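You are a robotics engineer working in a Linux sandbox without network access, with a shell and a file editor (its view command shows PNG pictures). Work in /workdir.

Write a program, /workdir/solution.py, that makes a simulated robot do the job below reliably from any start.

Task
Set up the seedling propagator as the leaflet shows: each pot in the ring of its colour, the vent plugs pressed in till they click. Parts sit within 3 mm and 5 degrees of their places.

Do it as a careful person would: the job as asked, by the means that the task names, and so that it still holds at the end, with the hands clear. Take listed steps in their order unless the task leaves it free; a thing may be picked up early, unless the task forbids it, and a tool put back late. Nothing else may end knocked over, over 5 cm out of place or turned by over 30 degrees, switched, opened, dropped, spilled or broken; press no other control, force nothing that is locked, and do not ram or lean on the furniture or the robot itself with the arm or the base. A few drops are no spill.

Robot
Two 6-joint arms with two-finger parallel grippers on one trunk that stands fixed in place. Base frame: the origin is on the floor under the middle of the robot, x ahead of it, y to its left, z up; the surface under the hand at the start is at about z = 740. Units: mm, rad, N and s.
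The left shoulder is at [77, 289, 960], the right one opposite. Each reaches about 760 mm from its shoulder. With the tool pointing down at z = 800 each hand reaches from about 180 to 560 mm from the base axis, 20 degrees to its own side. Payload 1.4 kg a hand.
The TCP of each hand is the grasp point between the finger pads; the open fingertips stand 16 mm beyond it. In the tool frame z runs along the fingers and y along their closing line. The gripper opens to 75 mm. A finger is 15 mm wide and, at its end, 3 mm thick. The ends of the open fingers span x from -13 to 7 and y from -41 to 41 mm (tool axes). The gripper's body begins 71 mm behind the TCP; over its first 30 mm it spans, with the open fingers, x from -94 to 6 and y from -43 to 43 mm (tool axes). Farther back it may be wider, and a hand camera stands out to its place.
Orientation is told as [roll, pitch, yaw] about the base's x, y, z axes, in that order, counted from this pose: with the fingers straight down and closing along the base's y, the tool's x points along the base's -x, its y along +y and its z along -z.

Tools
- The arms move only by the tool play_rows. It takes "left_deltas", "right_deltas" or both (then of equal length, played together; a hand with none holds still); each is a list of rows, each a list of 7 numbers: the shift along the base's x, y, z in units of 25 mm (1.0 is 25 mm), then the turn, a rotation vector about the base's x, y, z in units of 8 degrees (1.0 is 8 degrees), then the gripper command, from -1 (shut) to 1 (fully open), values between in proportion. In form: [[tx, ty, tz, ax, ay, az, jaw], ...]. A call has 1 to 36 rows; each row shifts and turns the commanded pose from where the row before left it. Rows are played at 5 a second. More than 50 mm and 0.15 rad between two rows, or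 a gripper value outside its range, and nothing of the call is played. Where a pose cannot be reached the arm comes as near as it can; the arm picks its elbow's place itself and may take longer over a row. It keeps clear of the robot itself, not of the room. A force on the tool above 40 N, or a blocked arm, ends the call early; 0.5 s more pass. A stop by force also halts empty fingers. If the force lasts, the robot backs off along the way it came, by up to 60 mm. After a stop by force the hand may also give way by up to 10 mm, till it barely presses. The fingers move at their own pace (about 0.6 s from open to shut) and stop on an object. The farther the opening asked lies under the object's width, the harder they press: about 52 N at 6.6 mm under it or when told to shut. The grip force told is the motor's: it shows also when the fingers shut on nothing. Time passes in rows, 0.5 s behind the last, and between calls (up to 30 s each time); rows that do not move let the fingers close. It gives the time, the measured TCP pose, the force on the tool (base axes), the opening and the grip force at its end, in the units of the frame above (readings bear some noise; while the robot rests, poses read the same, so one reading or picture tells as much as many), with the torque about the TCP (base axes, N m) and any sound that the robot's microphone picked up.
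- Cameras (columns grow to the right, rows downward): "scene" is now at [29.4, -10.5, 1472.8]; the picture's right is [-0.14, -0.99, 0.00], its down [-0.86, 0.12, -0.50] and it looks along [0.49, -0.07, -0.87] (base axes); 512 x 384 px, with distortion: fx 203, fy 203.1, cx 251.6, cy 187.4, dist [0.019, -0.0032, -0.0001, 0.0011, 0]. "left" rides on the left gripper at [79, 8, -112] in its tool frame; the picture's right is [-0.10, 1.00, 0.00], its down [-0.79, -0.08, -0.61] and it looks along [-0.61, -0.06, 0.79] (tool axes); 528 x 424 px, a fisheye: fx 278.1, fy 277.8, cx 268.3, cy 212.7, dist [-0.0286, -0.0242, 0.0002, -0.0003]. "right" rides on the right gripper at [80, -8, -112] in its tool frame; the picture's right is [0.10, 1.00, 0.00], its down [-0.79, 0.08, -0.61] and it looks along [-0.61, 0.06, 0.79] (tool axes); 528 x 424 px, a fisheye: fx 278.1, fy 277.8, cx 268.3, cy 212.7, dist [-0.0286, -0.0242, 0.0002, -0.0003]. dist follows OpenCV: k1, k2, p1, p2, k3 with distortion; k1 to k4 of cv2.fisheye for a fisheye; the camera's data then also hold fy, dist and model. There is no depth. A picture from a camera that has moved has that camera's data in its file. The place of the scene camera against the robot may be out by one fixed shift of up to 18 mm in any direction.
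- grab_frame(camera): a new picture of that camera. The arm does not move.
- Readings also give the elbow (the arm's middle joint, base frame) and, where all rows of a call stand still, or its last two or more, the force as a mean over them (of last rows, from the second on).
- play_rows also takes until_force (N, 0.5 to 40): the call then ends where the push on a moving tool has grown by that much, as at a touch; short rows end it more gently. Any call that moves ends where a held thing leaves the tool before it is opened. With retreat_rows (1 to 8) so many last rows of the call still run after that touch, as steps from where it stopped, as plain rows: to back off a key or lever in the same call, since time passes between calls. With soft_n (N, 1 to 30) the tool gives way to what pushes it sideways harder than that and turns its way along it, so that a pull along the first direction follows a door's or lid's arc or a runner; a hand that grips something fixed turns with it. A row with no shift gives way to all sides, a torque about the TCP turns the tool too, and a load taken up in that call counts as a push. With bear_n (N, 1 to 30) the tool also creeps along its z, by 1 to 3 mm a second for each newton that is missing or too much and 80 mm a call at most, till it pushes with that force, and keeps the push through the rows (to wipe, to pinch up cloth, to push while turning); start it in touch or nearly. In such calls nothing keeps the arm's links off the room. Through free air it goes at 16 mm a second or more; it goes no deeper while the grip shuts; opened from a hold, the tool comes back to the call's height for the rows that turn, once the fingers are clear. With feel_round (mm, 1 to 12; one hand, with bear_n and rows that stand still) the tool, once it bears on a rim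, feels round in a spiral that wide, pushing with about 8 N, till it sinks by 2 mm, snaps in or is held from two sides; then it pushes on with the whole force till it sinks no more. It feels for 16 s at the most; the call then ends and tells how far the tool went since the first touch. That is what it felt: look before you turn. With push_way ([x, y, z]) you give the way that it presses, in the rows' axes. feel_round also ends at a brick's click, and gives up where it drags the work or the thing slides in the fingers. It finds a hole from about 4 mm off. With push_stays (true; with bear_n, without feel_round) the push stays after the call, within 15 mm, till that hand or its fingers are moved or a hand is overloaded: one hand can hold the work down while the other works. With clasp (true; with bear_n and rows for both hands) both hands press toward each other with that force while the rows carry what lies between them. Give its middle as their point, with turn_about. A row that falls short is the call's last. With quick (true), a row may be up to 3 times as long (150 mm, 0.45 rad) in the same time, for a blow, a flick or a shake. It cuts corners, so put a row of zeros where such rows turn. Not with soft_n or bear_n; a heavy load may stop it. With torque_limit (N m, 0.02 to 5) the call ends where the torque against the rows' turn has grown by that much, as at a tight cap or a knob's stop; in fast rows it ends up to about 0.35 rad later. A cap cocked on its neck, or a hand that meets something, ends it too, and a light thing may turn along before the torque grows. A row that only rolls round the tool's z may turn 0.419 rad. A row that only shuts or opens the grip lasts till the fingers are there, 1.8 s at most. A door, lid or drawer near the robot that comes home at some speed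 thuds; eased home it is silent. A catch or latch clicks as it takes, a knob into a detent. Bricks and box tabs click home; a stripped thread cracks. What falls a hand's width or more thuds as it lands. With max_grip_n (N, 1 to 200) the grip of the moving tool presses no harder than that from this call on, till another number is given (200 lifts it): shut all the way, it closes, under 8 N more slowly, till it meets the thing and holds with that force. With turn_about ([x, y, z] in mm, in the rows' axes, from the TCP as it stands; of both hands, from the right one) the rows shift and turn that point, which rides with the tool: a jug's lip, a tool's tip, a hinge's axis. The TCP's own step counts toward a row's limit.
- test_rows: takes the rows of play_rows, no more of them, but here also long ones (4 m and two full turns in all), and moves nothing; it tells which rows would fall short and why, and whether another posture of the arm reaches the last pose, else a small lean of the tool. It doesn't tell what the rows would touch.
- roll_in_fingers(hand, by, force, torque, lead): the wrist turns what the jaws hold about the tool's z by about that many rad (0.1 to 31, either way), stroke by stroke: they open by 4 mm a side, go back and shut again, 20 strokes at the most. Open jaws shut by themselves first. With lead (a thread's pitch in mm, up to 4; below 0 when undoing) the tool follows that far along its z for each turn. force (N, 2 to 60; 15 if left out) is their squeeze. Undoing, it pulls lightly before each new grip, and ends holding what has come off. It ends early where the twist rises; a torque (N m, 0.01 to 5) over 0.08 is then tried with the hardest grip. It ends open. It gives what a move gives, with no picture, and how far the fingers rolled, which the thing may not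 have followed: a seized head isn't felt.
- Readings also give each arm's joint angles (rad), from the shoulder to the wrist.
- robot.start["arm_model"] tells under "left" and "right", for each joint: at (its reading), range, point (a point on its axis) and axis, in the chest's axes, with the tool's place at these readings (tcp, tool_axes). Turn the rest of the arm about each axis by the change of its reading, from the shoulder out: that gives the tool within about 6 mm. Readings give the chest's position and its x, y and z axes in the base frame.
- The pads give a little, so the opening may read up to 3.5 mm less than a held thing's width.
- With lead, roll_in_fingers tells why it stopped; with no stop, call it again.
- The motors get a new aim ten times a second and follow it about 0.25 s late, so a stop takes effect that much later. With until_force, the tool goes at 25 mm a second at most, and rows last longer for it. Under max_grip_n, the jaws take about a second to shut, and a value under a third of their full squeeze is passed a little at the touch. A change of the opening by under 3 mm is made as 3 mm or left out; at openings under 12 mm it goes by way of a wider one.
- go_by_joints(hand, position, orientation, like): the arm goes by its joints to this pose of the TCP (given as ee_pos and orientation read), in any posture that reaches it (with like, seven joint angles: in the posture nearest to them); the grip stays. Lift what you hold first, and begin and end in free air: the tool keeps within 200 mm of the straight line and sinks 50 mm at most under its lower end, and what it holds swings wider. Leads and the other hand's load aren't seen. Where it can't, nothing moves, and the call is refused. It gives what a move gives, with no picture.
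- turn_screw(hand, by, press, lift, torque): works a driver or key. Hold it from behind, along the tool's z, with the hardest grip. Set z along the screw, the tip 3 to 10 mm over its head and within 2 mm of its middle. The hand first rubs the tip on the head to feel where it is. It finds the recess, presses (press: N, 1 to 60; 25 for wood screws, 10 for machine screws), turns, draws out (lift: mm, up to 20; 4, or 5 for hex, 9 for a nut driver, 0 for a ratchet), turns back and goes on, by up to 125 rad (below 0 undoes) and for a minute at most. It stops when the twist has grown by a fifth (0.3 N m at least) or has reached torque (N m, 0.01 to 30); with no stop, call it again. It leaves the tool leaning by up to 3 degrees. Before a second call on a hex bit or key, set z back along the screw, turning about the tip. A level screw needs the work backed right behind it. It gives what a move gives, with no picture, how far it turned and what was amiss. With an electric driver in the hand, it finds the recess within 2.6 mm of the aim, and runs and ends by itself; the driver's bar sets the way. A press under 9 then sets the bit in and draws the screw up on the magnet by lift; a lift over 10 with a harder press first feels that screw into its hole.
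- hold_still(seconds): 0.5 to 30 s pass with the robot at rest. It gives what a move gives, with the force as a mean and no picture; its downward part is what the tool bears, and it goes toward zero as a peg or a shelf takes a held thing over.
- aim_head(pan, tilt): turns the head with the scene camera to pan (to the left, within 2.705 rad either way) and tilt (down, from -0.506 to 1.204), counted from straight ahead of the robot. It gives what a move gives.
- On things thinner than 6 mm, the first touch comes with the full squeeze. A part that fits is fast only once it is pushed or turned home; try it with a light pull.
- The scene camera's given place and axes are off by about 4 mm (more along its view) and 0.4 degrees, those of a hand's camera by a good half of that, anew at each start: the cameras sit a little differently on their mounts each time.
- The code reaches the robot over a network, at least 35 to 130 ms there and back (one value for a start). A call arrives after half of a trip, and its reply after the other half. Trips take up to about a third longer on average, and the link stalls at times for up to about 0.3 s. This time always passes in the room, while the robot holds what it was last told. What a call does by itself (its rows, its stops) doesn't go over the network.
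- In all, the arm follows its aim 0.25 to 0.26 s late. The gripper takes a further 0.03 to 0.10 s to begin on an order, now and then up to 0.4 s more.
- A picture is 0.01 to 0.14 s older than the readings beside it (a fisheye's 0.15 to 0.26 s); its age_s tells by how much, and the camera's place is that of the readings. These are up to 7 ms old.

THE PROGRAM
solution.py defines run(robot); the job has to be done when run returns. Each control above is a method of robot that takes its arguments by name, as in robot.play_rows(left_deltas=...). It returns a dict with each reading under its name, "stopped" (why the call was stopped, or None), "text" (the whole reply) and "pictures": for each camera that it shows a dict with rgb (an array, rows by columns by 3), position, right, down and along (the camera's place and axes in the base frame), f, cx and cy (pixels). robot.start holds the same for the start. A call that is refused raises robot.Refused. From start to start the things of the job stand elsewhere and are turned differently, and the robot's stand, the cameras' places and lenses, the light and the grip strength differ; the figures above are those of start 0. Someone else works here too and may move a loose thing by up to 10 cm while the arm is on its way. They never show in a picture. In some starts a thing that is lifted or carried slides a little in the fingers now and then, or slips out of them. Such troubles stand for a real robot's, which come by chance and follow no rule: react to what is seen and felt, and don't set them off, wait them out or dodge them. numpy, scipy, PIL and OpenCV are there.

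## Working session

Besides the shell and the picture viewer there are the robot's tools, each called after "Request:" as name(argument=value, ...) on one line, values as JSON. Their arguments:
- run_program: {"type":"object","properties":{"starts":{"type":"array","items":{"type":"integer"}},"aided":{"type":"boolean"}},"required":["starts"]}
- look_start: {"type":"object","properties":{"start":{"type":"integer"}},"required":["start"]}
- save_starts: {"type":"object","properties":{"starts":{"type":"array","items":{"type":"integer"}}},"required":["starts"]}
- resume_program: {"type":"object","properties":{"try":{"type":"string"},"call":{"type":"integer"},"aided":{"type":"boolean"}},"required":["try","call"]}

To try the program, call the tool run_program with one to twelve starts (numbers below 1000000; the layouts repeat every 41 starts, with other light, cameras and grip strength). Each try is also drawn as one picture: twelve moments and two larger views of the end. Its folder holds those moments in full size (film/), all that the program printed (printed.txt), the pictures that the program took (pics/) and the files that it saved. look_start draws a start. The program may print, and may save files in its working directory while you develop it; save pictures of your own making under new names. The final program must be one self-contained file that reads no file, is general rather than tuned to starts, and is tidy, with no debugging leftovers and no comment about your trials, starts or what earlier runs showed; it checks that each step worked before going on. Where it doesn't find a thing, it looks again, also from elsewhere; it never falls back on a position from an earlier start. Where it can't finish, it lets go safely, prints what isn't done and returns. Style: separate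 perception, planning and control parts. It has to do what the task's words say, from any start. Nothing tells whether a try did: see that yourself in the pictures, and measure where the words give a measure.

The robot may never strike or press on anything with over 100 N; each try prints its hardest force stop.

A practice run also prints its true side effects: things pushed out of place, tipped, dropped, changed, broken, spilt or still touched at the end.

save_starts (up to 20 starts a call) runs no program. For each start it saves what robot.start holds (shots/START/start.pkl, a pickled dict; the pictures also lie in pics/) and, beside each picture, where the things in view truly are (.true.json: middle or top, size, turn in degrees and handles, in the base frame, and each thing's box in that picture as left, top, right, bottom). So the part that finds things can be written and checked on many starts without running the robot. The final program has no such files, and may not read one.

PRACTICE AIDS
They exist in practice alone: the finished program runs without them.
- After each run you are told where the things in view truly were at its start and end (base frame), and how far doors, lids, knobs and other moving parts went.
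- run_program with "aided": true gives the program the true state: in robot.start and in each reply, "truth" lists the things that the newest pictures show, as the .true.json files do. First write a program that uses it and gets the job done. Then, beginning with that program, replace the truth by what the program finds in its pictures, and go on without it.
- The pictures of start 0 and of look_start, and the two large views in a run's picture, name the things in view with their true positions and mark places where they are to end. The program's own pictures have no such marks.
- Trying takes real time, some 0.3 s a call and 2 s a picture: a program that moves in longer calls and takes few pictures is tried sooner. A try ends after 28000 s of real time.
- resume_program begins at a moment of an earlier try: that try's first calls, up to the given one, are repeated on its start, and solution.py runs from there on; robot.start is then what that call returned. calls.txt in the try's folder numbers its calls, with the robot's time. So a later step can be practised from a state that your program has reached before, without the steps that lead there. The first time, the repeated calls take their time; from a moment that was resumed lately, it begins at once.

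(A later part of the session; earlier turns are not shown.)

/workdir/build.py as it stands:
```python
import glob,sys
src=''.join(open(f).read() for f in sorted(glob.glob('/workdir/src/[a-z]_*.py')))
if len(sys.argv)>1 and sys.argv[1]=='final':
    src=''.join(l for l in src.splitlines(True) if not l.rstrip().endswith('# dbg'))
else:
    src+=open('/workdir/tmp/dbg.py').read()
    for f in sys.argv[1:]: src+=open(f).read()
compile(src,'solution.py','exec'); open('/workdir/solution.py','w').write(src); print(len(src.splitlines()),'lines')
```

```bash
cd /workdir && sed -n 301,640p src/e_control.py; cat tmp/dbg.py; cat tmp/exp_top.py
```

```text
            tracks = self.look_again(hand, thing.root)
        if not shows():
            self.scene.doubted.add(thing)
            raise Mishap(f"the {thing.kind.name} is not where it was")

    def check_load(self, hand, *shifted_things):
        """Looks at the held part, which may have slid or turned between the pads."""
        thing = hand.held
        self.scene.belief.loosen(thing, SLIDING, PAD_MIDDLE)
        tracks = self.look(hand, *shifted_things)
        if tracks[thing].match < 0.75 and tracks[thing].in_view > 0.5:
            poses = [slid(thing.pose, angle * DEG, way) for angle in (-24, -12, 0, 12, 24) for way in (0, 4)]
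            if self.scene.refit(thing, hand.shot, hand.eye.tool, poses, 3 * SLIDING, max(40, 0.7 * tracks[thing].count), 0.7):
                tracks = self.scene.observe(hand.shot)
        return tracks

    def try_seat(self, hand, thing, seat):
        """Tests in the last picture whether a part has come to rest on its seat after all."""
        pose = inverse(seat.parent.world) @ nudged(thing.world, seat.miss(thing))
        return self.scene.refit(thing, hand.shot, seat.parent, [pose], thing.spread(1, 1, 1, 1))

    def search(self, thing, seat):
        """Looks from several sides for a part that a picture has missed: in its place, on its seat and nearby."""
        shots, near_seat, glimpsed = [], seat and length(seat.miss(thing)[:2]) < 40, False
        for eye, tool in self.planner.outlooks(thing, [hand.shot for hand in self.hands.values()]):
            hand = self.hands[eye]
            self.go_over(hand, tool, opening=75)
            track = self.look(hand, thing.root)[thing]
            if track.convincing or near_seat and self.try_seat(hand, thing, seat):
                self.scene.doubted.discard(thing)
                return True
            shots.append(hand.shot)
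            if self.scene.relocate(thing, shots):
                DBG.note("relocated", thing.kind.name, thing.world[:3, 3])  # dbg
                return True
            glimpsed |= track.good and thing.parent is not None
        if glimpsed:
            self.scene.doubted.discard(thing)
        return glimpsed

    # Taking and putting

    def take(self, move):
        """Grips a part and lifts it."""
        hand, thing, grip = self.hands[move.eye], move.thing, move.grip
        tool, opening = thing.world @ move.hold, grip.opening(APPROACH_GAP)

        def miss(height):
            return lambda: raised(step_between(hand.tool, thing.world @ move.hold), height)

        self.go_over(hand, tool, max(HOVER, SAFE_HEIGHT - tool[2, 3]), opening)
        self.expect(hand, thing, self.look(hand, thing.root))
        for height, tolerance in ((grip.depth + 9, 2.5), (0, 1.6)):
            if self.scene.turn_over(thing, hand.shot):
                raise Mishap(f"the {thing.kind.name} points the other way")
            hand.settle(hand.eye.tool, miss(height), tolerance)
            if not self.look(hand)[thing].good and self.look_again(hand)[thing].absent:
                raise Mishap(f"the {thing.kind.name} is not where it was")
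        hand.settle(hand.eye.tool, miss(0), 1.0)
        DBG.note("grasp miss", miss(0)())  # dbg
        if length(miss(0)() * MISS_WEIGHTS) < 4:
            hand.set_jaw(0, max_grip_n=grip.squeeze)
        DBG.note("closed", hand.opening, grip.width)  # dbg
        if not grip.width - 5 < hand.opening < grip.span + 3:
            hand.set_jaw(opening, max_grip_n=200)
            self.scene.doubted.add(thing)
            raise Mishap(f"the fingers missed the {thing.kind.name}")
        self.scene.attach(thing, hand.eye.tool, IN_HAND, squeezed(thing, move.hold, hand.tool))
        hand.move, hand.width, hand.clicked = move, hand.opening, False
        self.look(hand)
        hand.rise(20)
        self.check_load(hand)

    def put(self, hand, seat):
        """Sets the held part on a seat and lets go of it."""
        thing, (cost, tool) = hand.held, self.planner.seating(hand.move, seat)
        if not np.isfinite(cost):
            DBG.note("seating", hand.eye.joints_for(seat.world @ inverse(thing.world) @ hand.tool).round(2).tolist())  # dbg
            raise Mishap(f"the {thing.kind.name} cannot be put down as it is held")
        if seat.parent and not thing.kind.is_round:
            self.go_over(hand, self.planner.beside(hand.shot, thing, shifted(tool, seat.hover * UP), seat.parent))
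            self.expect(hand, seat.parent, self.check_load(hand, seat.parent))
            tool = self.planner.seating(hand.move, seat)[1]
        self.go_over(hand, tool, seat.hover)
        self.come_near(hand, seat)
        if seat.gates:
            self.guide_in(hand, seat)
        else:
            hand.lower(thing, lambda: seat.miss(thing), -4)
            self.check_load(hand)
        self.let_go(hand, seat)

    def come_near(self, hand, seat):
        """Looks at the held part and its seat from the height at which both show well, then goes most of the way down."""
        thing = hand.held
        if seat.parent and thing.kind.is_round:
            self.expect(hand, seat.parent, self.check_load(hand, seat.parent.root))
        else:
            self.check_load(hand)
        if seat.parent and thing in self.scene.doubted:
            raise Mishap(f"the {thing.kind.name} does not show in the hand")
        hand.settle(thing, lambda: raised(seat.miss(thing), seat.hover - 22), 2.5)

    def guide_in(self, hand, seat):
        """Lowers the held part through the seat's gates; where it catches it is lifted and tried a little aside."""
        thing, gates = hand.held, seat.gates
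        ahead = unit((seat.world[:3, 3] - hand.eye.camera.world[:3, 3]) * [1, 1, 0])
        for along, across in PECKS:
            offset = np.r_[along * ahead + across * np.cross(UP, ahead), 0, 0, 0]

            def miss():
                return seat.miss(thing) + offset

            for (height, tolerance), (floor, _) in zip(gates, [*gates[1:], (-6, 0)]):
                self.line_up(hand, lambda: raised(miss(), height + 3), tolerance)
                hand.steer(thing, raised(miss(), height - 2.5), spare_shoulder=True, learn=False)
                DBG.note("entered", raised(miss(), height), hand.force)  # dbg
                if not hand.lower(thing, miss, floor + 3, height):
                    break
            if not hand.clicked:
                self.check_load(hand)
            DBG.note("down", seat.miss(thing), "fault", seat.fault(thing), hand.force)  # dbg
            if hand.clicked or seat.has_taken(thing) and (not thing.kind.snaps or hand.press(thing)):
                return
            left = -seat.miss(thing)[2]
            if thing.kind.is_round:
                hand.rise(seat.hover - left)
                self.scene.belief.loosen(thing, TURNING, PAD_MIDDLE)
                self.come_near(hand, seat)
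            else:
                gates = [gate for gate in seat.gates if gate[0] < left + 7] or seat.gates[-1:]
                hand.rise(gates[0][0] + 3 - left)
        raise Mishap(f"the {thing.kind.name} does not go in")

    def line_up(self, hand, miss, tolerance):
        """Steers and looks in turn till a picture shows the held part where it should be."""
        for _ in range(4):
            hand.settle(hand.held, miss, tolerance)
            self.look(hand)
            DBG.note("align", miss())  # dbg
            if length(miss() * MISS_WEIGHTS) < 1.4 * tolerance:
                return
        hand.settle(hand.held, miss, tolerance)

    def let_go(self, hand, seat):
        """Opens the fingers, draws them up and looks at how the part stands."""
        thing, grip = hand.held, hand.move.grip
        hand.relax()
        pose = thing.world if seat.parent else thing.rest.below(thing.world)
        self.scene.attach(thing, seat.parent, thing.spread(1, 1, 1, 1), pose)
        hand.move = None
        hand.set_jaw(grip.opening(RELEASE_GAP), max_grip_n=200)
        hand.rise(grip.depth + 14)
        convincing = self.look(hand)[thing].convincing
        if seat.parent and not (convincing and seat.fault(thing) < seat.tolerance):
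            self.try_seat(hand, thing, seat)
        if not convincing:
            self.scene.doubted.add(thing)
        DBG.note("released", seat.miss(thing), "fault", seat.fault(thing))  # dbg
        DBG.scene(self, "put", thing)  # dbg

    def empty_hands(self):
        """After a mishap, sets down what a hand still holds and notes what it has lost."""
        for hand in (hand for hand in self.hands.values() if hand.held):
            thing, move = hand.held, hand.move
            hand.play([], rests=4)
            if hand.opening < hand.width / 2:
                self.scene.attach(thing, None, thing.spread(5, yaw=3), thing.rest.below(thing.world))
                self.scene.doubted.add(thing)
                self.scene.fallen.add(thing)
                hand.move = None
            elif hand.clicked:
                self.let_go(hand, move.seat)
            else:
                hand.width = hand.opening
                seat = self.planner.aside(move)
                if seat is None:
                    raise Unfinished(f"there is no room to set the {thing.kind.name} down")
                self.put(hand, seat)

    def end(self):
        """Leaves nothing in the hands and takes them out of the way."""
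        for hand in self.hands.values():
            with contextlib.suppress(Mishap, self.robot.Refused):
                if hand.held:
                    thing, below = hand.held, Seat(None, hand.held.rest.below(hand.held.world))
                    hand.move = None
                    hand.lower(thing, lambda: raised(np.zeros(6), below.miss(thing)[2]), -4)
                    hand.set_jaw(min(hand.opening + 14, 75))
            for _ in range(3):
                with contextlib.suppress(Mishap, self.robot.Refused):
                    hand.park()


class Job:
    """The steps of the leaflet, each of them checked before the next begins."""

    def __init__(self, robot):
        tray, rack, dome, tube, gauge = (Thing(make()) for make in (make_tray, make_rack, make_dome, make_tube, make_float))
        pots, plugs = {colour: Thing(make_pot(colour)) for colour in RINGS}, [Thing(kind) for kind in [make_plug()] * 2]
        self.tray, self.plugs, self.steps = tray, plugs, [[rack], [tube], [gauge], list(pots.values()), [dome], plugs]
        self.seats = {rack: Seat(tray, make_pose(TRAY_FLOOR * UP), 3.0, [(LEDGE - TRAY_FLOOR, 1.3), (3.5, 0.6)]),
                      tube: Seat(rack, np.eye(4), 4.5, [(PLATE, 0.6)]),
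                      gauge: Seat(tube, make_pose(TUBE_FLOOR * UP), 4.5, [(40, 0.6)]),
                      dome: Seat(tray, make_pose(LEDGE * UP), 4.8, [(48, 2.5), (RIM - LEDGE, 0.8)])}
        for colour, pot in pots.items():
            self.seats[pot] = Seat(rack, make_pose([*RINGS[colour], 0]), 5.0, [(PLATE, 1.0)])
        for plug, x in zip(plugs, VENTS):
            self.seats[plug] = Seat(dome, make_pose([x, 0, ROOF - STUB]), 4.5, [(STUB, 0.6)])
        plain = [tray, rack, dome, pots["yellow"], pots["blue"], pots["orange"], gauge, *plugs]
        self.place = Workplace(robot, [*plain, pots["white"], tube])
        self.scene, self.done, self.snapped = self.place.scene, set(), set()
        self.attempts, self.searches = collections.Counter(), collections.Counter()
        self.tray_is_placed = False

    @property
    def to_do(self):
        return [thing for step in self.steps for thing in step if thing not in self.done]

    def run(self):
        for _ in range(MAX_ROUNDS):
            try:
                if not self.place.planner:
                    self.place.begin()
                self.place.empty_hands()
                self.clear_doubts()
                self.check_seats()
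                if self.doubts():
                    continue
                if not self.to_do:
                    return
                self.carry_out(self.next_move())
            except (Mishap, self.place.robot.Refused, np.linalg.LinAlgError) as mishap:
                print(f"Trying again: {mishap}.")
                if self.place.aim:
                    self.place.planner.shun(*self.place.aim)
                DBG.note("MISHAP", str(mishap))  # dbg
        raise Unfinished("too much went wrong")

    def doubts(self):
        """The parts that a picture has missed, but for those under the dome and those that were often missed wrongly."""
        covered = [thing for step in self.steps[:4] for thing in step] if self.steps[4][0] in self.done else []
        return [thing for thing in self.scene.parts
                if thing in self.scene.doubted and thing not in covered and self.searches[thing] < 3]

    def clear_doubts(self):
        while self.doubts():
            thing = self.doubts()[0]
            seat, was_done = self.seats.get(thing), thing in self.done
            DBG.note("SEARCH", thing.kind.name); DBG.focus = [thing]  # dbg
            self.searches[thing] += 1
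            if self.place.search(thing, seat):
                if was_done and thing.parent is not seat.parent:
                    self.done.discard(thing)
            elif was_done:
                self.scene.doubted.discard(thing)
            else:
                self.scene.lost.add(thing)
                self.place.survey()

    def check_seats(self):
        """Ticks off the parts that are seen on their seats. After the last of several, their base is looked over."""
        for step in self.steps:
            for thing in (thing for thing in step if thing not in self.done):
                seat = self.seats[thing]
                fits = seat.fault(thing) < seat.tolerance * (0.9 + 0.1 * self.attempts[thing])
                if thing.parent is seat.parent and (thing in self.snapped if thing.kind.snaps else fits):
                    self.scene.attach(thing, seat.parent, thing.spread(0.6, 0.1, 0.1, 0.4), seat.settled(thing))
                    self.done.add(thing)
                    DBG.note("DONE", thing.kind.name)  # dbg
                    if len(step) > 1 and self.done.issuperset(step):
                        self.scene.doubted.add(seat.parent)
                        self.searches.clear()

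    def next_move(self):
        planner = self.place.planner
        if not self.tray_is_placed:
            places = {self.tray: np.eye(4)}
            for thing in self.to_do:
                places[thing] = places[self.seats[thing].parent] @ self.seats[thing].pose
            move = planner.tray_move(self.tray, {thing: places[thing] for thing in self.to_do})
            if move and self.attempts[self.tray] < 3:
                return move
            self.tray_is_placed = True
        things = [thing for thing in next(step for step in self.steps if self.to_do[0] in step) if thing not in self.done]
        if things == self.plugs:
            self.seats.update(zip(things, planner.pair_off(things, [self.seats[thing] for thing in things])))
        return planner.first_of({thing: self.seats[thing] for thing in things})

    def carry_out(self, move):
        thing, hand = move.thing, self.place.hands[move.eye]
        if not np.isfinite(move.cost):
            raise Unfinished(f"there is no way to bring the {thing.kind.name} to its place")
        if self.attempts[thing] >= MAX_ATTEMPTS:
            raise Unfinished(f"the {thing.kind.name} could not be fitted")
        DBG.move(thing, move)  # dbg
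        self.attempts[thing] += 1
        self.searches[thing] = 0
        self.place.take(move)
        try:
            self.place.put(hand, move.seat)
        finally:
            if hand.clicked and thing.kind.snaps:
                self.snapped.add(thing)
        self.tray_is_placed = True


def run(robot):
    job = Job(robot)
    try:
        job.run()
        print("The propagator is set up.")
    except Exception as reason:
        DBG.note(traceback.format_exc())  # dbg
        print(f"Stopped: {reason}. Not in place: {', '.join(thing.kind.name for thing in job.to_do)}.")
    job.place.end()


import pickle, time, traceback
np.set_printoptions(precision=1, suppress=True, linewidth=200)
NAMES = {'green water tray': 'tray', 'grey pot rack': 'rack', 'clear dome': 'dome', 'black gauge tube': 'tube', 'orange float': 'float', 'red vent plug': 'plug', **{c + ' seedling pot': c + ' pot' for c in RINGS}}
class Dbg:
    def __init__(s): s.log = []; s.truth = []; s.t = 0; s.n = 0; s.focus = None; s.out = open('dbg.txt', 'w'); s.moves = 0
    def fmt(s, a):
        if isinstance(a, np.ndarray) and a.shape == (6,): return str(a[:3].round(1)) + str((a[3:] / DEG).round(1))
        return str(round(a, 2) if isinstance(a, float) else a)
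    def note(s, *a): print(f'{s.t:6.1f}', *map(s.fmt, a), file=s.out, flush=True)
    def played(s, hand, commands, r):
        s.t = r['time']; s.moves += 1
        s.log.append(('play', hand.side, np.array(commands), hand.joints, hand.middle.copy(), hand.force, hand.opening, s.t))
        if r['stopped']: s.note('STOPPED', r['stopped'], hand.force, hand.opening)
        extra = [l for l in r['text'].splitlines() if l.strip() and not l.startswith(('time', 'left_', 'right_', 'chest', 'head pan', 'left joints allow', 'right joints allow'))]
        if extra: s.note('TEXT', str(extra)[:300])
    def shot(s, hand, r):
        s.truth = r.get('truth') or []; s.n += 1; s.pic = r['pictures'][hand.side]
        s.log.append(('shot', hand.side, s.n, hand.joints, hand.opening, {k: v for k, v in s.pic.items() if k != 'rgb'}, s.truth, s.t))
    def err(s, th):
        T = [t for t in s.truth if NAMES.get(t['name']) == th.kind.name]
        if not T: return ''
        c = carry(th.world, [0, 0, th.kind.height / 2]); t = min(T, key=lambda t: length(c - t['centre']))
        return f"e{(c - t['centre']).round(1)}" + ('' if th.kind.is_round else f"y{((heading(th.world) / DEG - t['yaw']) + 90) % 180 - 90:.1f}") + f"t{lean(th.world) / DEG:.1f}/{t['tilt']}"
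    def tracks(s, job, hand, tracks):
        s.log.append(('fit', hand.side, s.n, hand.eye.camera.world, hand.tool, [(t.kind.name, t.world, k.count, k.match, k.fill, k.seen) for t, k in tracks.items()]))
        f = [t for t in (s.focus or []) if t in tracks]
        bad = [f'{t.kind.name}:{k.match:.2f}' for t, k in tracks.items() if t not in f and not k.good and k.in_view > 0.7]
        s.note(f'  #{s.n} m{s.moves}', *[f'{t.kind.name} {tracks[t].count}/{tracks[t].match:.2f} {s.err(t)}' for t in f], *(['BAD'] + bad if bad else [])); s.moves = 0
    def scene(s, job, tag, thing=None):
        if thing is None: s.note(tag, *[f'{t.kind.name}{t.world[:2, 3].round()}' for t in job.scene.things])
        s.save()
    def move(s, thing, m):
        s.focus = [thing] + (m.seat.parent.lineage()[:1] if m.seat.parent else [])
        s.note('MOVE', thing.kind.name, m.eye.arm.side, 'w', m.grip.width, 'tilt', round(np.degrees(np.arcsin(-m.hold[2, 0]))), 'cost', float(m.cost), 'from', thing.world[:3, 3].round(), 'to', m.seat.world[:3, 3].round(), 'cpu', round(time.process_time()))
    def save(s): pickle.dump(s.log, open('log.pkl', 'wb'))
DBG = Dbg()
_run = run
def run(robot):
    try: _run(robot)
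    except Exception: DBG.note(traceback.format_exc()); print(traceback.format_exc()[-600:])
    DBG.note('END cpu', round(time.process_time()), 'pics', DBG.n); DBG.save()

# practice only: lays some parts down, then makes the program forget it
_begin=Workplace.begin
def begin(self):
    _begin(self); rng=np.random.default_rng(int(abs(self.robot.start['left_ee_pos'][0])*10)); P=self.planner; S=self.scene
    by=lambda n:[t for t in S.parts if t.kind.name==n]
    laid=[]
    for thing,k in [(by('float')[0],1),(by('tube')[0],1),(by(rng.choice(['yellow','blue','orange'])+' pot')[0],1),(by('white pot')[0],1),(by('plug')[0],1),(by('plug')[0],2)]:
        if thing.rest is not thing.kind.rests[k-1] or (k==2 and rng.random()<0.5): continue
        try:
            relief=P.relief(thing); spots=relief.free_spots(thing.kind,thing.kind.rests[k],26); start=P._ends(thing,thing.world,relief)
            moves=[P._move(thing,start,P._ends(thing,s,relief),0,Seat(None,s)) for s in make_pose(16*UP)@spots[rng.permutation(len(spots))[:150]]]
            good=[m for m in moves if m.cost<=cheapest(moves).cost+4]; m=good[0]
            if not np.isfinite(m.cost): DBG.note('cannot lay',thing.kind.name); continue
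            DBG.move(thing,m); self.take(m); self.put(self.hands[m.eye],m.seat)
            if thing not in laid: laid.append(thing)
        except Mishap as e:
            DBG.note('MISHAP','laying',str(e)); self.empty_hands()
    DBG.note('LAID',*[f'{t.kind.name}{t.world[:3,3].round()}{t.world[:3,2].round(1)}' for t in laid])
    for t in laid:
        S.attach(t,None,spread(5),make_pose([*(t.world[:2,3]+rng.normal(0,20,2)),TABLE])); S.doubted.add(t); S.fallen.add(t)
Workplace.begin=begin
```

```bash
cd /workdir && export OMP_NUM_THREADS=1 OPENBLAS_NUM_THREADS=1 && cat tmp/fake_top.py | head -30; cat tmp/sum.py; python build.py tmp/exp_top.py && timeout 550 python tmp/fake_top.py 7 2>&1 | tail -30
```

```text
# control-flow test: kinematic robot with dead bands, perception stubbed out
import os,sys,pickle
exec(open('/workdir/tmp/dev.py').read()); d=f'/tmp/fk{sys.argv[1]}'; os.makedirs(d,exist_ok=True); os.chdir(d); exec(open('/workdir/tmp/dbg.py').read())
class Fake:
    class Refused(Exception): pass
    def __init__(s,n):
        s.start=pickle.load(open(f'/workdir/shots/{n}/start.pkl','rb')); s.n=n; s.t=0; s.calls=0; s.pics=0
        s.cmd={a:tool_of(s.start,a) for a in('left','right')}; s.q={a:Arm(a).inverse(s.cmd[a]) for a in s.cmd}; s.op={a:75 for a in s.cmd}; s.width=0; s.low=1e9
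    def reply(s):
        r=dict(time=s.t,stopped=None,text='',heard='snap' if s.click else None,pictures=s.start['pictures'])
        for a in s.cmd:
            T=Arm(a).forward(s.q[a]); r[a+'_ee_pos']=T[:3,3]; r[a+'_orientation']=Rotation.from_matrix(T[:3,:3]@FINGERS_DOWN).as_euler('xyz'); r[a+'_opening']=s.op[a]; r[a+'_joint angles']=np.insert(s.q[a],2,0); r[a+'_contact_force']=[0,0,0]
        return r
    click=False
    def play_rows(s,left_deltas=None,right_deltas=None,**kw):
        s.calls+=1
        for a,rows in(('left',left_deltas),('right',right_deltas)):
            if rows is None: continue
            assert 1<=len(rows)<=36; A=Arm(a)
            for r in rows:
                r=np.array(r); assert length(r[:3])*25<=50 and length(r[3:6])*8*DEG<=0.15 and -1<=r[6]<=1 and np.isfinite(r).all()
                s.cmd[a]=nudged(s.cmd[a],np.r_[r[:3]*25,r[3:6]*8*DEG]); g=A.inverse(s.cmd[a])
                if A.margin(g)<-0.01: print('LIMIT',g)
                B=Hand.BAND; s.q[a]=np.clip(s.q[a],g-B,g+B); s.t+=0.2
                s.op[a]=(r[6]+1)*37.5 or s.width
        s.t+=0.6; return s.reply()
    def grab_frame(s,camera): s.pics+=1; return s.reply()
    def aim_head(s,**k): return s.reply()
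    hold_still=aim_head
    def go_by_joints(s,hand,**k): print('GOBY'); s.cmd[hand]=Arm(hand).forward(s.q[hand]); return s.reply()
# compact per-move summary of a run's dbg.txt
import sys,re,glob
for d in [x for a in sys.argv[1:] for x in sorted(glob.glob(f'/workdir/runs/{a}*' if '_' not in a else f'/workdir/runs/{a}'))]:
    out=[]; 
    for l in open(d+'/dbg.txt'):
        w=l.split()
        if len(w)<2: continue
        t=w[0]
        if w[1]=='MOVE':
            m=re.search(r'MOVE (.*) (left|right) w (\d+) tilt (\S+) cost (\S+) from \[(.*?)\] to \[(.*?)\]',l); z=float(m[7].split()[2])
            out.append(f"\n  {float(t):4.0f} {m[1]} {m[2][0]}{m[3]}/{m[4]}({float(m[5]):.1f}){'>' if z<741 else ''}")
        elif w[1]=='down': out.append('d'+re.search(r'fault (\S+)',l)[1][:4])
        elif w[1]=='wiggled': out.append('w'+re.search(r'fault (\S+)',l)[1][:4])
        elif w[1] in('RESTART','AGAIN'): out.append(w[1])
        elif w[1]=='align': out.append('.')
        elif w[1]=='released': out.append('r'+w[-1][:4])
        elif w[1]=='pressed': out.append('P'+w[2]+('' if w[-1]=='True' else '!'))
        elif w[1]=='DONE': out.append('ok')
        elif w[1]=='SEARCH': out.append('S:'+w[2])
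        elif w[1]=='relocated': out.append('reloc')
        elif w[1]=='refit' and w[-1]=='True': out.append('RF'+w[3])
        elif w[1]=='MISHAP': out.append('['+' '.join(w[2:])[:60]+']')
        elif w[1]=='survey' and out: out.append('SURVEY')
        elif w[1]=='END': out.append('END '+t)
        elif 'Traceback' in l: out.append('TRACEBACK')
        elif w[1]=='TEXT' and 'stops so far' not in l and 'snap' not in l: out.append('T:'+l[13:90].strip())
    print(d.split('/')[-1],re.sub(r'\. (?=\.)','.',' '.join(out)))
2207 lines
7 sim 316 calls 121 pics 64 cpu 8 fl:r12/55(4.2)> tu:r22/50(7.4)> or:r42/-45(2.7)> wh:r42/-45(1.7)> pl:r28/45(2.6)> ra:r7/10(0.3) tu:r22/15(0.5) Stopped: _refit() takes 6 positional arguments but 8 were given. Not in place: tube, float, yellow pot, white pot, blue pot, orange pot, dome, plug, plug.
```

```bash
cd /workdir && sed -n 30,80p tmp/fake_top.py; echo ------; sed -n 30,80p tmp/fake.py; cat tmp/fakeall.sh
```

```text
    def go_by_joints(s,hand,**k): print('GOBY'); s.cmd[hand]=Arm(hand).forward(s.q[hand]); return s.reply()
def _obs(self,shot):
    out={}
    for t in self.things: k=out[t]=Track(t); k.count=200; k.match=k.fill=k.seen=0.9
    self.doubted.clear()
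    return out
def _survey(self,shots,least=0):
    T=truth(R.n)
    for t in self.parts:
        k=next(i for i,(n,_) in enumerate(T) if n==t.kind.name); self.attach(t,None,spread(1),T.pop(k)[1])
def _refit(self,thing,shot,parent,poses,dev,**k): self.attach(thing,parent,dev,parent.world@poses[0]); return True
Scene.observe=_obs; Scene.survey=_survey; Scene.calibrate=lambda s,shot:True; Scene.refit=_refit
_aw=View._against_wood; View._against_wood=lambda s,c:_aw(s,c) if isinstance(s,HeadView) else (np.zeros((2,2,2)),np.zeros((2,2)))
_take=Workplace.take
def take(self,move): R.width=move.grip.width; return _take(self,move)
Workplace.take=take
_press=Hand.press
def press(self,*a):
    R.click=True; r=_press(self,*a); R.click=False; return r
Hand.press=press
_lower=Hand.lower
Hand.lower=lambda s,f,m,floor,*a:_lower(s,f,m,max(floor,0),*a)
_mv=DBG.move
def mv(t,m): OUT.append(f'{t.kind.name[:2]}:{m.eye.arm.side[0]}{m.grip.width}/{round(np.degrees(np.arcsin(-m.hold[2,0])))}({m.cost:.1f})'+('' if m.seat.parent else '>')); _mv(t,m)
DBG.move=mv
import io
exec(open('/workdir/tmp/exp_top.py').read())
for n in map(int,sys.argv[1:]):
    R=Fake(n); t0=time.time(); OUT=[]; b=io.StringIO()
    with contextlib.redirect_stdout(b): run(R)
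    print(n,'sim',round(R.t),'calls',R.calls,'pics',R.pics,'cpu',round(time.time()-t0),*OUT,*[l for l in b.getvalue().splitlines() if not l.startswith(('leaflet','The prop'))],flush=True)
------
    def go_by_joints(s,hand,**k): print('GOBY'); s.cmd[hand]=Arm(hand).forward(s.q[hand]); return s.reply()
def _obs(self,shot):
    out={}
    for t in self.things: k=out[t]=Track(t); k.count=200; k.match=k.fill=k.seen=0.9
    self.doubted.clear()
    return out
def _survey(self,shots,least=0):
    T=truth(R.n)
    for t in self.parts:
        k=next(i for i,(n,_) in enumerate(T) if n==t.kind.name); self.attach(t,None,spread(1),T.pop(k)[1])
def _refit(self,thing,shot,parent,poses,dev,**k): self.attach(thing,parent,dev,parent.world@poses[0]); return True
Scene.observe=_obs; Scene.survey=_survey; Scene.calibrate=lambda s,shot:True; Scene.refit=_refit
_aw=View._against_wood; View._against_wood=lambda s,c:_aw(s,c) if isinstance(s,HeadView) else (np.zeros((2,2,2)),np.zeros((2,2)))
_take=Workplace.take
def take(self,move): R.width=move.grip.width; return _take(self,move)
Workplace.take=take
_press=Hand.press
def press(self,*a):
    R.click=True; r=_press(self,*a); R.click=False; return r
Hand.press=press
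_lower=Hand.lower
Hand.lower=lambda s,f,m,floor,*a:_lower(s,f,m,max(floor,0),*a)
_mv=DBG.move
def mv(t,m): OUT.append(f'{t.kind.name[:2]}:{m.eye.arm.side[0]}{m.grip.width}/{round(np.degrees(np.arcsin(-m.hold[2,0])))}({m.cost:.1f})'+('' if m.seat.parent else '>')); _mv(t,m)
DBG.move=mv
import io
for n in map(int,sys.argv[1:]):
    R=Fake(n); t0=time.time(); OUT=[]; b=io.StringIO()
    with contextlib.redirect_stdout(b): run(R)
    print(n,'sim',round(R.t),'calls',R.calls,'pics',R.pics,'cpu',round(time.time()-t0),*OUT,*[l for l in b.getvalue().splitlines() if not l.startswith(('leaflet','The prop'))],flush=True)
export OMP_NUM_THREADS=1 OPENBLAS_NUM_THREADS=1; cd /workdir
python tmp/fake.py $(seq 0 2 28) > tmp/f0.txt 2>&1 &
python tmp/fake.py $(seq 1 2 29) > tmp/f1.txt 2>&1; wait
cat tmp/f0.txt tmp/f1.txt | sort -n | sed -E 's/ [a-z]{2}:[lr][0-9]+\/-?[0-9]+\([012]\.[0-9]\)( |$)/ /g; s/ [a-z]{2}:[lr][0-9]+\/-?[0-9]+\([012]\.[0-9]\)( |$)/ /g; s/ [a-z]{2}:[lr][0-9]+\/-?[0-9]+\([012]\.[0-9]\)( |$)/ /g; s/calls.*cpu//' | cut -c1-400
```

```bash
cd /workdir && export OMP_NUM_THREADS=1 OPENBLAS_NUM_THREADS=1 && sed -i 's/def _refit(self,thing,shot,parent,poses,dev,\*\*k): self.attach/def _refit(self,thing,shot,parent,poses,dev,*a,**k):\n    if a: return False\n    self.attach/' tmp/fake_top.py tmp/fake.py && timeout 550 python tmp/fake_top.py 7 3 2>&1 | tail -30
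```

```text
7 sim 754 calls 315 pics 148 cpu 13 fl:r12/55(4.2)> tu:r22/50(7.4)> or:r42/-45(2.7)> wh:r42/-45(1.7)> pl:r28/45(2.6)> ra:r7/10(0.3) tu:r22/15(0.5) fl:r12/15(0.1) bl:r42/25(0.7) ye:r42/10(0.2) wh:r42/10(0.5) or:l42/25(0.9) do:l47/25(0.9) pl:r28/10(0.0) pl:r28/30(1.5)
3 sim 799 calls 321 pics 148 cpu 13 fl:r12/-50(2.7)> tu:l22/-50(1.8)> bl:r42/-50(1.2)> wh:l42/-35(3.1)> pl:l28/-40(4.3)> ra:r7/15(0.2) tu:r22/10(0.2) fl:l12/10(0.0) bl:r42/15(0.1) ye:r42/15(0.1) wh:l42/10(0.2) or:r42/-10(2.4) do:l47/10(0.0) pl:l28/20(0.3) pl:l28/10(0.0)
```

Request:
run_program(starts=[7,3,10,16], aided=true)

```text
start 7: the program ran to its end; ended at 1588 s after 806 calls; force stops 0; side effects: none; picture: runs/030_start7/film.png
truly, at the start (base frame, mm): green water tray middle [493.0, -18.0, 757.0], turned -177.0 degrees; grey pot rack middle [492.0, -309.0, 762.0], turned 72.0 degrees; clear dome middle [524.0, 206.0, 790.0], turned 26.0 degrees; orange seedling pot middle [280.0, -309.0, 774.0], turned 28.0 degrees; white seedling pot middle [317.0, -203.0, 773.0], turned -17.0 degrees; blue seedling pot middle [307.0, -400.0, 774.0], turned -63.0 degrees; yellow seedling pot middle [296.0, -64.0, 773.0], turned 37.0 degrees; black gauge tube middle [246.0, -205.0, 762.0], turned 24.0 degrees; orange float middle [347.0, 142.0, 773.0], turned 101.0 degrees; red vent plug middle [316.0, 227.0, 750.0], turned -131.0 degrees; red vent plug middle [281.0, 6.0, 750.0], turned -34.0 degrees; sealed seedling dish middle [345.0, 370.0, 748.0], turned 90.0 degrees; moss brick middle [465.0, 370.0, 748.0], turned -2.0 degrees; white seedling box right front ear middle [317.0, 463.0, 741.0], turned to -0.0 degrees (shut 90.0, open 0.0); white seedling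 box right side middle [406.0, 463.0, 741.0], turned to 0.0 degrees (shut 90.0, open 0.0); white seedling box right back ear middle [493.0, 463.0, 741.0], turned to 0.0 degrees (shut 90.0, open 0.0)
truly, at the end (base frame, mm): green water tray middle [493.0, -18.0, 757.0], turned -177.0 degrees; grey pot rack middle [494.0, -17.0, 766.0], turned -177.0 degrees; clear dome middle [494.0, -17.0, 816.0], turned 3.0 degrees; orange seedling pot middle [548.0, 13.0, 778.0], turned 1.0 degrees; white seedling pot middle [438.0, 9.0, 777.0], turned -39.0 degrees; blue seedling pot middle [553.0, -39.0, 778.0], turned 15.0 degrees; yellow seedling pot middle [441.0, -46.0, 777.0], turned 25.0 degrees; black gauge tube middle [495.0, -18.0, 766.0], turned 33.0 degrees; orange float middle [495.0, -18.0, 781.0], turned 75.0 degrees; red vent plug middle [439.0, -20.0, 848.0], turned -118.0 degrees; red vent plug middle [549.0, -15.0, 848.0], turned -87.0 degrees; white seedling box right front ear middle [317.0, 463.0, 741.0], turned to -0.0 degrees (shut 90.0, open 0.0); sealed seedling dish middle [345.0, 370.0, 748.0], turned 90.0 degrees; white seedling box inner wall middle [271.0, 570.0, 741.0], turned to 0.0 degrees (shut 90.0, open 0.0); white seedling box wall top middle [295.0, 570.0, 741.0], turned to -0.0 degrees (shut 90.0, open 0.0); white seedling box front wall middle [319.0, 570.0, 741.0], turned to -0.0 degrees (shut 90.0, open 0.0)
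truly, parts that move: white seedling box right front ear turns from 90 (shut) to 0 (open) degrees: -0 at the start, -0 to -0 on the way, -0 at the end; white seedling box right side turns from 90 (shut) to 0 (open) degrees: 0 at the start, 0 to 0 on the way, 0 at the end; white seedling box right back ear turns from 90 (shut) to 0 (open) degrees: 0 at the start, 0 to 0 on the way, 0 at the end; white seedling box inner wall turns from 90 (shut) to 0 (open) degrees: 0 at the start, 0 to 0 on the way, 0 at the end; white seedling box wall top turns from 90 (shut) to 0 (open) degrees: -0 at the start, -0 to -0 on the way, -0 at the end; white seedling box front wall turns from 90 (shut) to 0 (open) degrees: -0 at the start, -0 to -0 on the way, -0 at the end; white seedling box right lid wing turns from 90 (shut) to 0 (open) degrees: 0 at the start, 0 to 0 on the way, 0 at the end
Trying again: the tube points the other way.
The propagator is set up.

start 3: the program ran to its end; ended at 1224 s after 545 calls; force stops 0; side effects: none; picture: runs/030_start3/film.png
truly, at the start (base frame, mm): green water tray middle [369.0, 18.0, 757.0], turned 99.0 degrees; grey pot rack middle [487.0, -209.0, 762.0], turned 9.0 degrees; clear dome middle [481.0, 266.0, 790.0], turned -12.0 degrees; orange seedling pot middle [218.0, -24.0, 774.0], turned -53.0 degrees; white seedling pot middle [539.0, 108.0, 773.0], turned 93.0 degrees; blue seedling pot middle [349.0, -322.0, 774.0], turned -42.0 degrees; yellow seedling pot middle [508.0, -322.0, 773.0], turned 95.0 degrees; black gauge tube middle [303.0, 191.0, 762.0], turned 166.0 degrees; orange float middle [224.0, 143.0, 773.0], turned 108.0 degrees; red vent plug middle [314.0, 271.0, 750.0], turned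 133.0 degrees; red vent plug middle [267.0, 379.0, 750.0], turned -50.0 degrees; sealed seedling dish middle [295.0, 470.0, 748.0], turned 90.0 degrees; moss brick middle [415.0, 470.0, 748.0], turned -2.0 degrees
truly, at the end (base frame, mm): green water tray middle [365.0, 31.0, 757.0], turned 97.0 degrees; grey pot rack middle [365.0, 31.0, 766.0], turned -83.0 degrees; clear dome middle [481.0, 266.0, 790.0], turned -12.0 degrees; orange seedling pot middle [218.0, -24.0, 774.0], turned -53.0 degrees; white seedling pot middle [305.0, -208.0, 760.0], turned 176.0 degrees; blue seedling pot middle [259.0, -297.0, 774.0], turned -43.0 degrees; yellow seedling pot middle [508.0, -322.0, 773.0], turned 95.0 degrees; black gauge tube middle [302.0, 152.0, 751.0], turned -168.0 degrees; orange float middle [538.0, -83.0, 747.0], turned 92.0 degrees; red vent plug middle [344.0, 299.0, 754.0], turned -13.0 degrees; red vent plug middle [267.0, 379.0, 750.0], turned -50.0 degrees; sealed seedling dish middle [295.0, 470.0, 748.0], turned 90.0 degrees; white seedling box right front ear middle [267.0, 563.0, 741.0], turned to -0.0 degrees (shut 90.0, open 0.0); moss brick middle [415.0, 470.0, 748.0], turned -2.0 degrees; white seedling box right side middle [356.0, 563.0, 741.0], turned to 0.0 degrees (shut 90.0, open 0.0); white seedling box inner wall middle [222.0, 670.0, 741.0], turned to 0.0 degrees (shut 90.0, open 0.0)
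truly, parts that move: white seedling box right front ear turns from 90 (shut) to 0 (open) degrees: -0 at the start, -0 to -0 on the way, -0 at the end; white seedling box right side turns from 90 (shut) to 0 (open) degrees: 0 at the start, 0 to 0 on the way, 0 at the end; white seedling box inner wall turns from 90 (shut) to 0 (open) degrees: 0 at the start, 0 to 0 on the way, 0 at the end; white seedling box right back ear turns from 90 (shut) to 0 (open) degrees: 0 at the start, 0 to 0 on the way, 0 at the end; white seedling box right lid wing turns from 90 (shut) to 0 (open) degrees: 0 at the start, 0 to 0 on the way, 0 at the end; white seedling box wall top turns from 90 (shut) to 0 (open) degrees: -0 at the start, -0 to -0 on the way, -0 at the end
Trying again: the fingers missed the tube.
Trying again: the left arm was stopped (the held thing left the tool).
Trying again: the left arm was stopped (the held thing left the tool).
Trying again: the left arm was stopped (the held thing left the tool).
Stopped: the tube could not be fitted. Not in place: tube, float, yellow pot, white pot, blue pot, orange pot, dome, plug, plug.

start 10: the program ran to its end; ended at 3514 s after 2266 calls; force stops 0; side effects: none; picture: runs/030_start10/film.png
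truly, at the start (base frame, mm): green water tray middle [493.0, -34.0, 757.0], turned 79.0 degrees; grey pot rack middle [453.0, -261.0, 762.0], turned 98.0 degrees; clear dome middle [438.0, 306.0, 790.0], turned 139.0 degrees; orange seedling pot middle [248.0, -41.0, 774.0], turned 44.0 degrees; white seedling pot middle [284.0, -169.0, 773.0], turned 90.0 degrees; blue seedling pot middle [218.0, -205.0, 774.0], turned 35.0 degrees; yellow seedling pot middle [329.0, -102.0, 773.0], turned -173.0 degrees; black gauge tube middle [403.0, 130.0, 762.0], turned 61.0 degrees; orange float middle [343.0, 136.0, 773.0], turned 115.0 degrees; red vent plug middle [207.0, 120.0, 750.0], turned -111.0 degrees; red vent plug middle [239.0, 283.0, 750.0], turned 167.0 degrees; sealed seedling dish middle [295.0, 470.0, 748.0], turned 90.0 degrees; moss brick middle [415.0, 470.0, 748.0], turned -2.0 degrees; propagator leaflet middle [746.0, 10.0, 873.0], turned -90.0 degrees
truly, at the end (base frame, mm): green water tray middle [494.0, -33.0, 757.0], turned 79.0 degrees; grey pot rack middle [496.0, -32.0, 766.0], turned 79.0 degrees; clear dome middle [438.0, 306.0, 790.0], turned 139.0 degrees; orange seedling pot middle [471.0, 129.0, 761.0], turned 31.0 degrees; white seedling pot middle [323.0, -209.0, 761.0], turned 170.0 degrees; blue seedling pot middle [218.0, -205.0, 774.0], turned 35.0 degrees; yellow seedling pot middle [330.0, -104.0, 773.0], turned -172.0 degrees; black gauge tube middle [496.0, -32.0, 766.0], turned -8.0 degrees; orange float middle [388.0, -13.0, 773.0], turned -89.0 degrees; red vent plug middle [394.0, 167.0, 754.0], turned -2.0 degrees; red vent plug middle [239.0, 283.0, 750.0], turned 167.0 degrees; sealed seedling dish middle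 [295.0, 470.0, 748.0], turned 90.0 degrees; white seedling box right front ear middle [267.0, 563.0, 741.0], turned to -0.0 degrees (shut 90.0, open 0.0); moss brick middle [415.0, 470.0, 748.0], turned -2.0 degrees; white seedling box right side middle [356.0, 563.0, 741.0], turned to 0.0 degrees (shut 90.0, open 0.0); white seedling box inner wall middle [221.0, 670.0, 741.0], turned to 0.0 degrees (shut 90.0, open 0.0)
truly, parts that move: white seedling box right front ear turns from 90 (shut) to 0 (open) degrees: -0 at the start, -0 to -0 on the way, -0 at the end; white seedling box right side turns from 90 (shut) to 0 (open) degrees: 0 at the start, 0 to 0 on the way, 0 at the end; white seedling box inner wall turns from 90 (shut) to 0 (open) degrees: 0 at the start, 0 to 0 on the way, 0 at the end; white seedling box right back ear turns from 90 (shut) to 0 (open) degrees: 0 at the start, 0 to 0 on the way, 0 at the end; white seedling box right lid wing turns from 90 (shut) to 0 (open) degrees: 0 at the start, 0 to 0 on the way, 0 at the end
Trying again: the float does not go in.
Trying again: the float does not go in.
Trying again: the float does not go in.
Trying again: the float does not go in.
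Trying again: the float does not go in.
Trying again: the float does not go in.
Trying again: the float does not go in.
Trying again: the tube is not where it was.
Trying again: the float does not go in.
Stopped: the float could not be fitted. Not in place: float, yellow pot, white pot, blue pot, orange pot, dome, plug, plug.

start 16: the program ran to its end; ended at 1433 s after 709 calls; force stops 0; side effects: none; picture: runs/030_start16/film.png
truly, at the start (base frame, mm): green water tray middle [401.0, -156.0, 757.0], turned -90.0 degrees; grey pot rack middle [575.0, -302.0, 762.0], turned -177.0 degrees; clear dome middle [570.0, 215.0, 790.0], turned 88.0 degrees; orange seedling pot middle [481.0, -417.0, 774.0], turned 73.0 degrees; white seedling pot middle [335.0, -341.0, 773.0], turned 109.0 degrees; blue seedling pot middle [284.0, -217.0, 774.0], turned 78.0 degrees; yellow seedling pot middle [583.0, -86.0, 773.0], turned -159.0 degrees; black gauge tube middle [262.0, -117.0, 762.0], turned -44.0 degrees; orange float middle [334.0, 68.0, 773.0], turned 117.0 degrees; red vent plug middle [259.0, 184.0, 750.0], turned 111.0 degrees; red vent plug middle [419.0, 71.0, 750.0], turned -36.0 degrees; sealed seedling dish middle [345.0, 370.0, 748.0], turned 90.0 degrees; moss brick middle [465.0, 370.0, 748.0], turned -2.0 degrees; white seedling box right front ear middle [317.0, 463.0, 741.0], turned to -0.0 degrees (shut 90.0, open 0.0); white seedling box right side middle [406.0, 463.0, 741.0], turned to 0.0 degrees (shut 90.0, open 0.0); white seedling box right back ear middle [493.0, 463.0, 741.0], turned to 0.0 degrees (shut 90.0, open 0.0)
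truly, at the end (base frame, mm): green water tray middle [390.0, -159.0, 757.0], turned -96.0 degrees; grey pot rack middle [390.0, -158.0, 766.0], turned -96.0 degrees; clear dome middle [570.0, 215.0, 790.0], turned 88.0 degrees; orange seedling pot middle [369.0, -99.0, 778.0], turned 112.0 degrees; white seedling pot middle [359.0, -211.0, 777.0], turned 177.0 degrees; blue seedling pot middle [505.0, -9.0, 760.0], turned 114.0 degrees; yellow seedling pot middle [413.0, -216.0, 777.0], turned -151.0 degrees; black gauge tube middle [390.0, -159.0, 766.0], turned 178.0 degrees; orange float middle [390.0, -160.0, 781.0], turned 30.0 degrees; red vent plug middle [259.0, 184.0, 750.0], turned 111.0 degrees; red vent plug middle [326.0, 64.0, 754.0], turned 1.0 degrees; white seedling box right front ear middle [317.0, 463.0, 741.0], turned to -0.0 degrees (shut 90.0, open 0.0); sealed seedling dish middle [345.0, 370.0, 748.0], turned 90.0 degrees; white seedling box inner wall middle [272.0, 570.0, 741.0], turned to 0.0 degrees (shut 90.0, open 0.0); white seedling box wall top middle [295.0, 570.0, 741.0], turned to -0.0 degrees (shut 90.0, open 0.0); white seedling box front wall middle [319.0, 570.0, 741.0], turned to -0.0 degrees (shut 90.0, open 0.0)
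truly, parts that move: white seedling box right front ear turns from 90 (shut) to 0 (open) degrees: -0 at the start, -0 to -0 on the way, -0 at the end; white seedling box right side turns from 90 (shut) to 0 (open) degrees: 0 at the start, 0 to 0 on the way, 0 at the end; white seedling box right back ear turns from 90 (shut) to 0 (open) degrees: 0 at the start, 0 to 0 on the way, 0 at the end; white seedling box inner wall turns from 90 (shut) to 0 (open) degrees: 0 at the start, 0 to 0 on the way, 0 at the end; white seedling box wall top turns from 90 (shut) to 0 (open) degrees: -0 at the start, -0 to -0 on the way, -0 at the end; white seedling box front wall turns from 90 (shut) to 0 (open) degrees: -0 at the start, -0 to -0 on the way, -0 at the end; white seedling box right lid wing turns from 90 (shut) to 0 (open) degrees: 0 at the start, 0 to 0 on the way, 0 at the end; white seedling box back wall turns from 90 (shut) to 0 (open) degrees: -0 at the start, -0 to -0 on the way, -0 at the end
Trying again: the orange pot is not where it was.
Stopped: not found: orange pot. Not in place: blue pot, orange pot, dome, plug, plug.
```

```bash
cd /workdir && python tmp/sum.py 030 | cut -c1-330; grep -h LAID runs/030*/dbg.txt
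```

```text
030_start10 
    60 float r12/-45(2.7) r15.9 
   136 tube l22/-50(5.2) r16.9 
   193 orange pot l42/-40(2.1) r16.2 
   237 white pot r42/-50(1.3) r16.0 
   297 plug r28/-40(5.0) r16.8 S:orange reloc S:float reloc S:white reloc S:tube reloc 
   426 rack r7/15(0.1) .... d7.33 .... d5.56 .. d2.09 r1.87 ok 
   535 tube r22/80(8.5) r0.99 
   580 tube l22/-50(5.8)> AGAIN r2.86 S:plug 
   663 tube r22/10(0.2) ... d2.02 r2.12 S:plug ok 
   728 float r12/-55(5.0)> r1.14 
   768 float r12/15(0.1) . d39.1 . d39.5 .. d39.9 ... d40.1 .. d40.2 ... d40.0 ... d40.8 .... d40.4 [the float does not go in] r1.73 
   985 float r12/15(0.1) ... d40.3 ... d40.7 ... d40.9 .... d41.0 .. d41.2 .. d41.5 ... d41.4 .. d41.5 [the float does not go in] r2.69 
  1214 float r12/15(0.1) .... d39.4 .... RF52/0.77/t1 d40.2 .... d39.4 ... d39.1 . d38.9 .. d39.0 . d39.0 .... d39.0 [the float does not go in] r0.29 
  1476 float l12/20(0.3) .... d40.4 .... d41.4 . d41.7 .. d42.4 .. d42.7 .... d42.8 .... d43.0 .... d43.2 [the float does not go in] r2.4 
  1827 float r12/15(0.6) .... d40.0 .... d39.5 .... d39.2 .... d39.4 .... d39.4 .... d39.4 .... d39.4 .... d39.6 [the float does not go in] r1.11 S:white 
  2366 float l12/20(0.7) . d40.4 .... d40.9 .... d41.4 .. d41.7 . d41.9 ... d42.3 .... d42.3 .... d42.9 [the float does not go in] r6.57 
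  2728 float l12/25(0.8) .... d39.8 ... d39.8 .. d39.9 .. d40.0 .... d39.8 .. d39.9 .. d39.9 .... d39.7 [the float does not go in] r2.1 
  3101 float r12/0(0.8) AGAIN [the tube is not where it was] r2.72 
  3165 float r12/20(1.1) . d41.7 .... d41.7 . d41.5 .... d42.1 .... d42.1 .. d42.0 .. d42.0 .... d42.6 [the float does not go in] r3.12 TRACEBACK END 3513.6
030_start16 
    59 float r12/-40(4.1) r16.5 
   144 tube r22/-45(3.5) r16.7 
   199 blue pot r42/-40(3.0) r16.3 
   242 white pot r42/45(2.9) r15.6 
   289 plug l28/-40(3.9) r15.5 S:blue reloc S:float reloc S:plug S:white reloc S:tube reloc 
   398 rack r26/15(3.3)> r3.19 
   448 rack r7/15(0.1) .. d1.28 r1.23 ok 
   506 yellow pot r42/25(3.7)> r1.94 
   553 tube r22/-45(6.7)> r2.01 
   598 tube r22/20(0.3) .. d0.73 r0.58 ok 
   659 float l12/80(7.3) r4.01 
   705 float l12/-60(4.4)> r2.73 
   768 float l12/25(0.7) ... d1.34 r1.11 ok 
   858 white pot r42/55(7.4)> r5.25 
   924 yellow pot r42/15(0.1) . d2.09 r2.94 ok 
   976 orange pot r42/10(0.2) . d0.81 r1.59 S:orange SURVEY SURVEY 
  1192 white pot r42/10(0.2) . d1.25 r1.46 ok 
  1260 orange pot r42/70(9.0) AGAIN AGAIN [the orange pot is not where it was] S:orange SURVEY SURVEY TRACEBACK END 1433.2
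030_start3 
    61 float l12/-50(2.8) r16.4 
   134 tube l22/-50(2.1) r16.2 
   180 blue pot r42/-45(2.3) AGAIN [laying the blue pot is not where it was] 
   203 white pot r42/45(2.8) T:'stopped in row 4 (right hand): the held thing left the tool; the commanded p [laying the right arm was stopped (the held thing left the to] 
   241 plug l28/-40(3.8) r15.4 S:blue reloc S:float reloc S:plug S:tube reloc 
   332 rack r7/15(0.2) .... d1.01 r1.39 ok 
   409 tube l22/70(9.8) r4.43 
   483 tube l22/-50(7.6)> [the fingers missed the tube] S:tube 
   548 tube r22/-70(8.4) r2.64 
   584 tube l22/85(8.5) T:'stopped in row 11 (left hand): the held thing left the tool; the commanded p [the left arm was stopped (the held thing left the tool)] S:tube reloc 
   676 tube l22/70(10.0) r2.6 
   726 tube l22/-50(6.4)> RF61/0.82/t77 RF60/0.78/t15 r6.17 S:white S:tube reloc 
   833 tube l22/-80(10.5) T:'stopped in row 21 (left hand): the held thing left the tool; the commanded p [the left arm was stopped (the held thing left the tool)] S:tube 
   891 tube l22/-75(10.2) r2.98 
   945 tube l22/-50(6.5)> AGAIN r3.04 S:plug 
  1017 tube l22/10(0.4) T:'stopped in row 27 (left hand): the held thing left the tool; the commanded p [the left arm was stopped (the held thing left the tool)] S:plug S:tube SURVEY SURVEY TRACEBACK END 1224.3
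030_start7 
    60 float l12/-50(2.3) r16.1 
   140 tube r22/-35(4.8) r16.8 
   197 orange pot r42/-40(3.8) r16.8 
   243 white pot l42/-45(3.0) AGAIN [laying the white pot is not where it was] 
   267 plug l28/-40(3.6) r16.9 S:orange reloc S:float reloc S:plug reloc S:white SURVEY S:tube SURVEY 
   545 rack r7/15(0.3) ..... d0.89 r1.08 ok 
   634 tube r22/0(8.4) RF56/0.99/t0 [the tube points the other way] 
   645 tube l22/20(0.6) .. d0.67 r0.99 ok 
   709 float l12/-55(5.5)> r3.6 
   761 float r12/15(0.3) . d0.56 r0.4 ok 
   845 blue pot r42/25(0.9) . d2.49 r3.37 ok 
   912 yellow pot r42/10(0.2) . d1.12 r2.38 ok 
   970 orange pot r42/-50(4.5)> r0.88 
  1030 orange pot r42/35(3.8) . d2.31 r1.6 S:orange ok 
  1103 white pot r42/64(9.1) RF94/0.82/t99 r2.57 
  1149 white pot r42/-51(4.8)> r2.49 
  1203 white pot r42/10(0.2) . d2.59 r2.95 ok S:rack 
  1271 dome l47/25(0.8) ..... d2.01 r0.97 ok 
  1356 plug l28/15(0.1) ... d0.8 P9 r0.8 ok 
  1445 plug l28/-40(7.5)> r2.5 
  1501 plug r28/30(1.4) ... d2.29 P9 r1.15 ok S:dome END 1588.2
 358.9 LAID float[317. 167. 747.][ 0. -1. -0.] tube[389.  37. 751.][-1. -0. -0.] orange pot[500. 127. 756.][-1.   0.   0.2] white pot[ 319. -197.  755.][-0.5 -0.9  0.2] plug[394. 178. 754.][-0. -1. -0.]
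 342.4 LAID float[361. 219. 747.][ 0.5 -0.8 -0. ] tube[643.  -2. 751.][-0.5 -0.9 -0. ] blue pot[525.  21. 756.][-0.5 -0.9  0.1] white pot[ 346. -357.  756.][0.5 0.9 0.2] plug[330.  58. 754.][-0.  1. -0.]
 298.3 LAID float[570. -86. 747.][-1. -0.  0.] tube[534.  24. 751.][-0.9 -0.5 -0. ] plug[336. 307. 754.][-0.5 -0.9  0. ]
 319.5 LAID float[408. 126. 746.][-0.9  0.5 -0. ] tube[ 569. -147.  751.][-0.9 -0.5 -0. ] orange pot[ 405. -229.  756.][-0.9 -0.5  0.1] plug[334.  41. 753.][-0.1  1.  -0. ]
```

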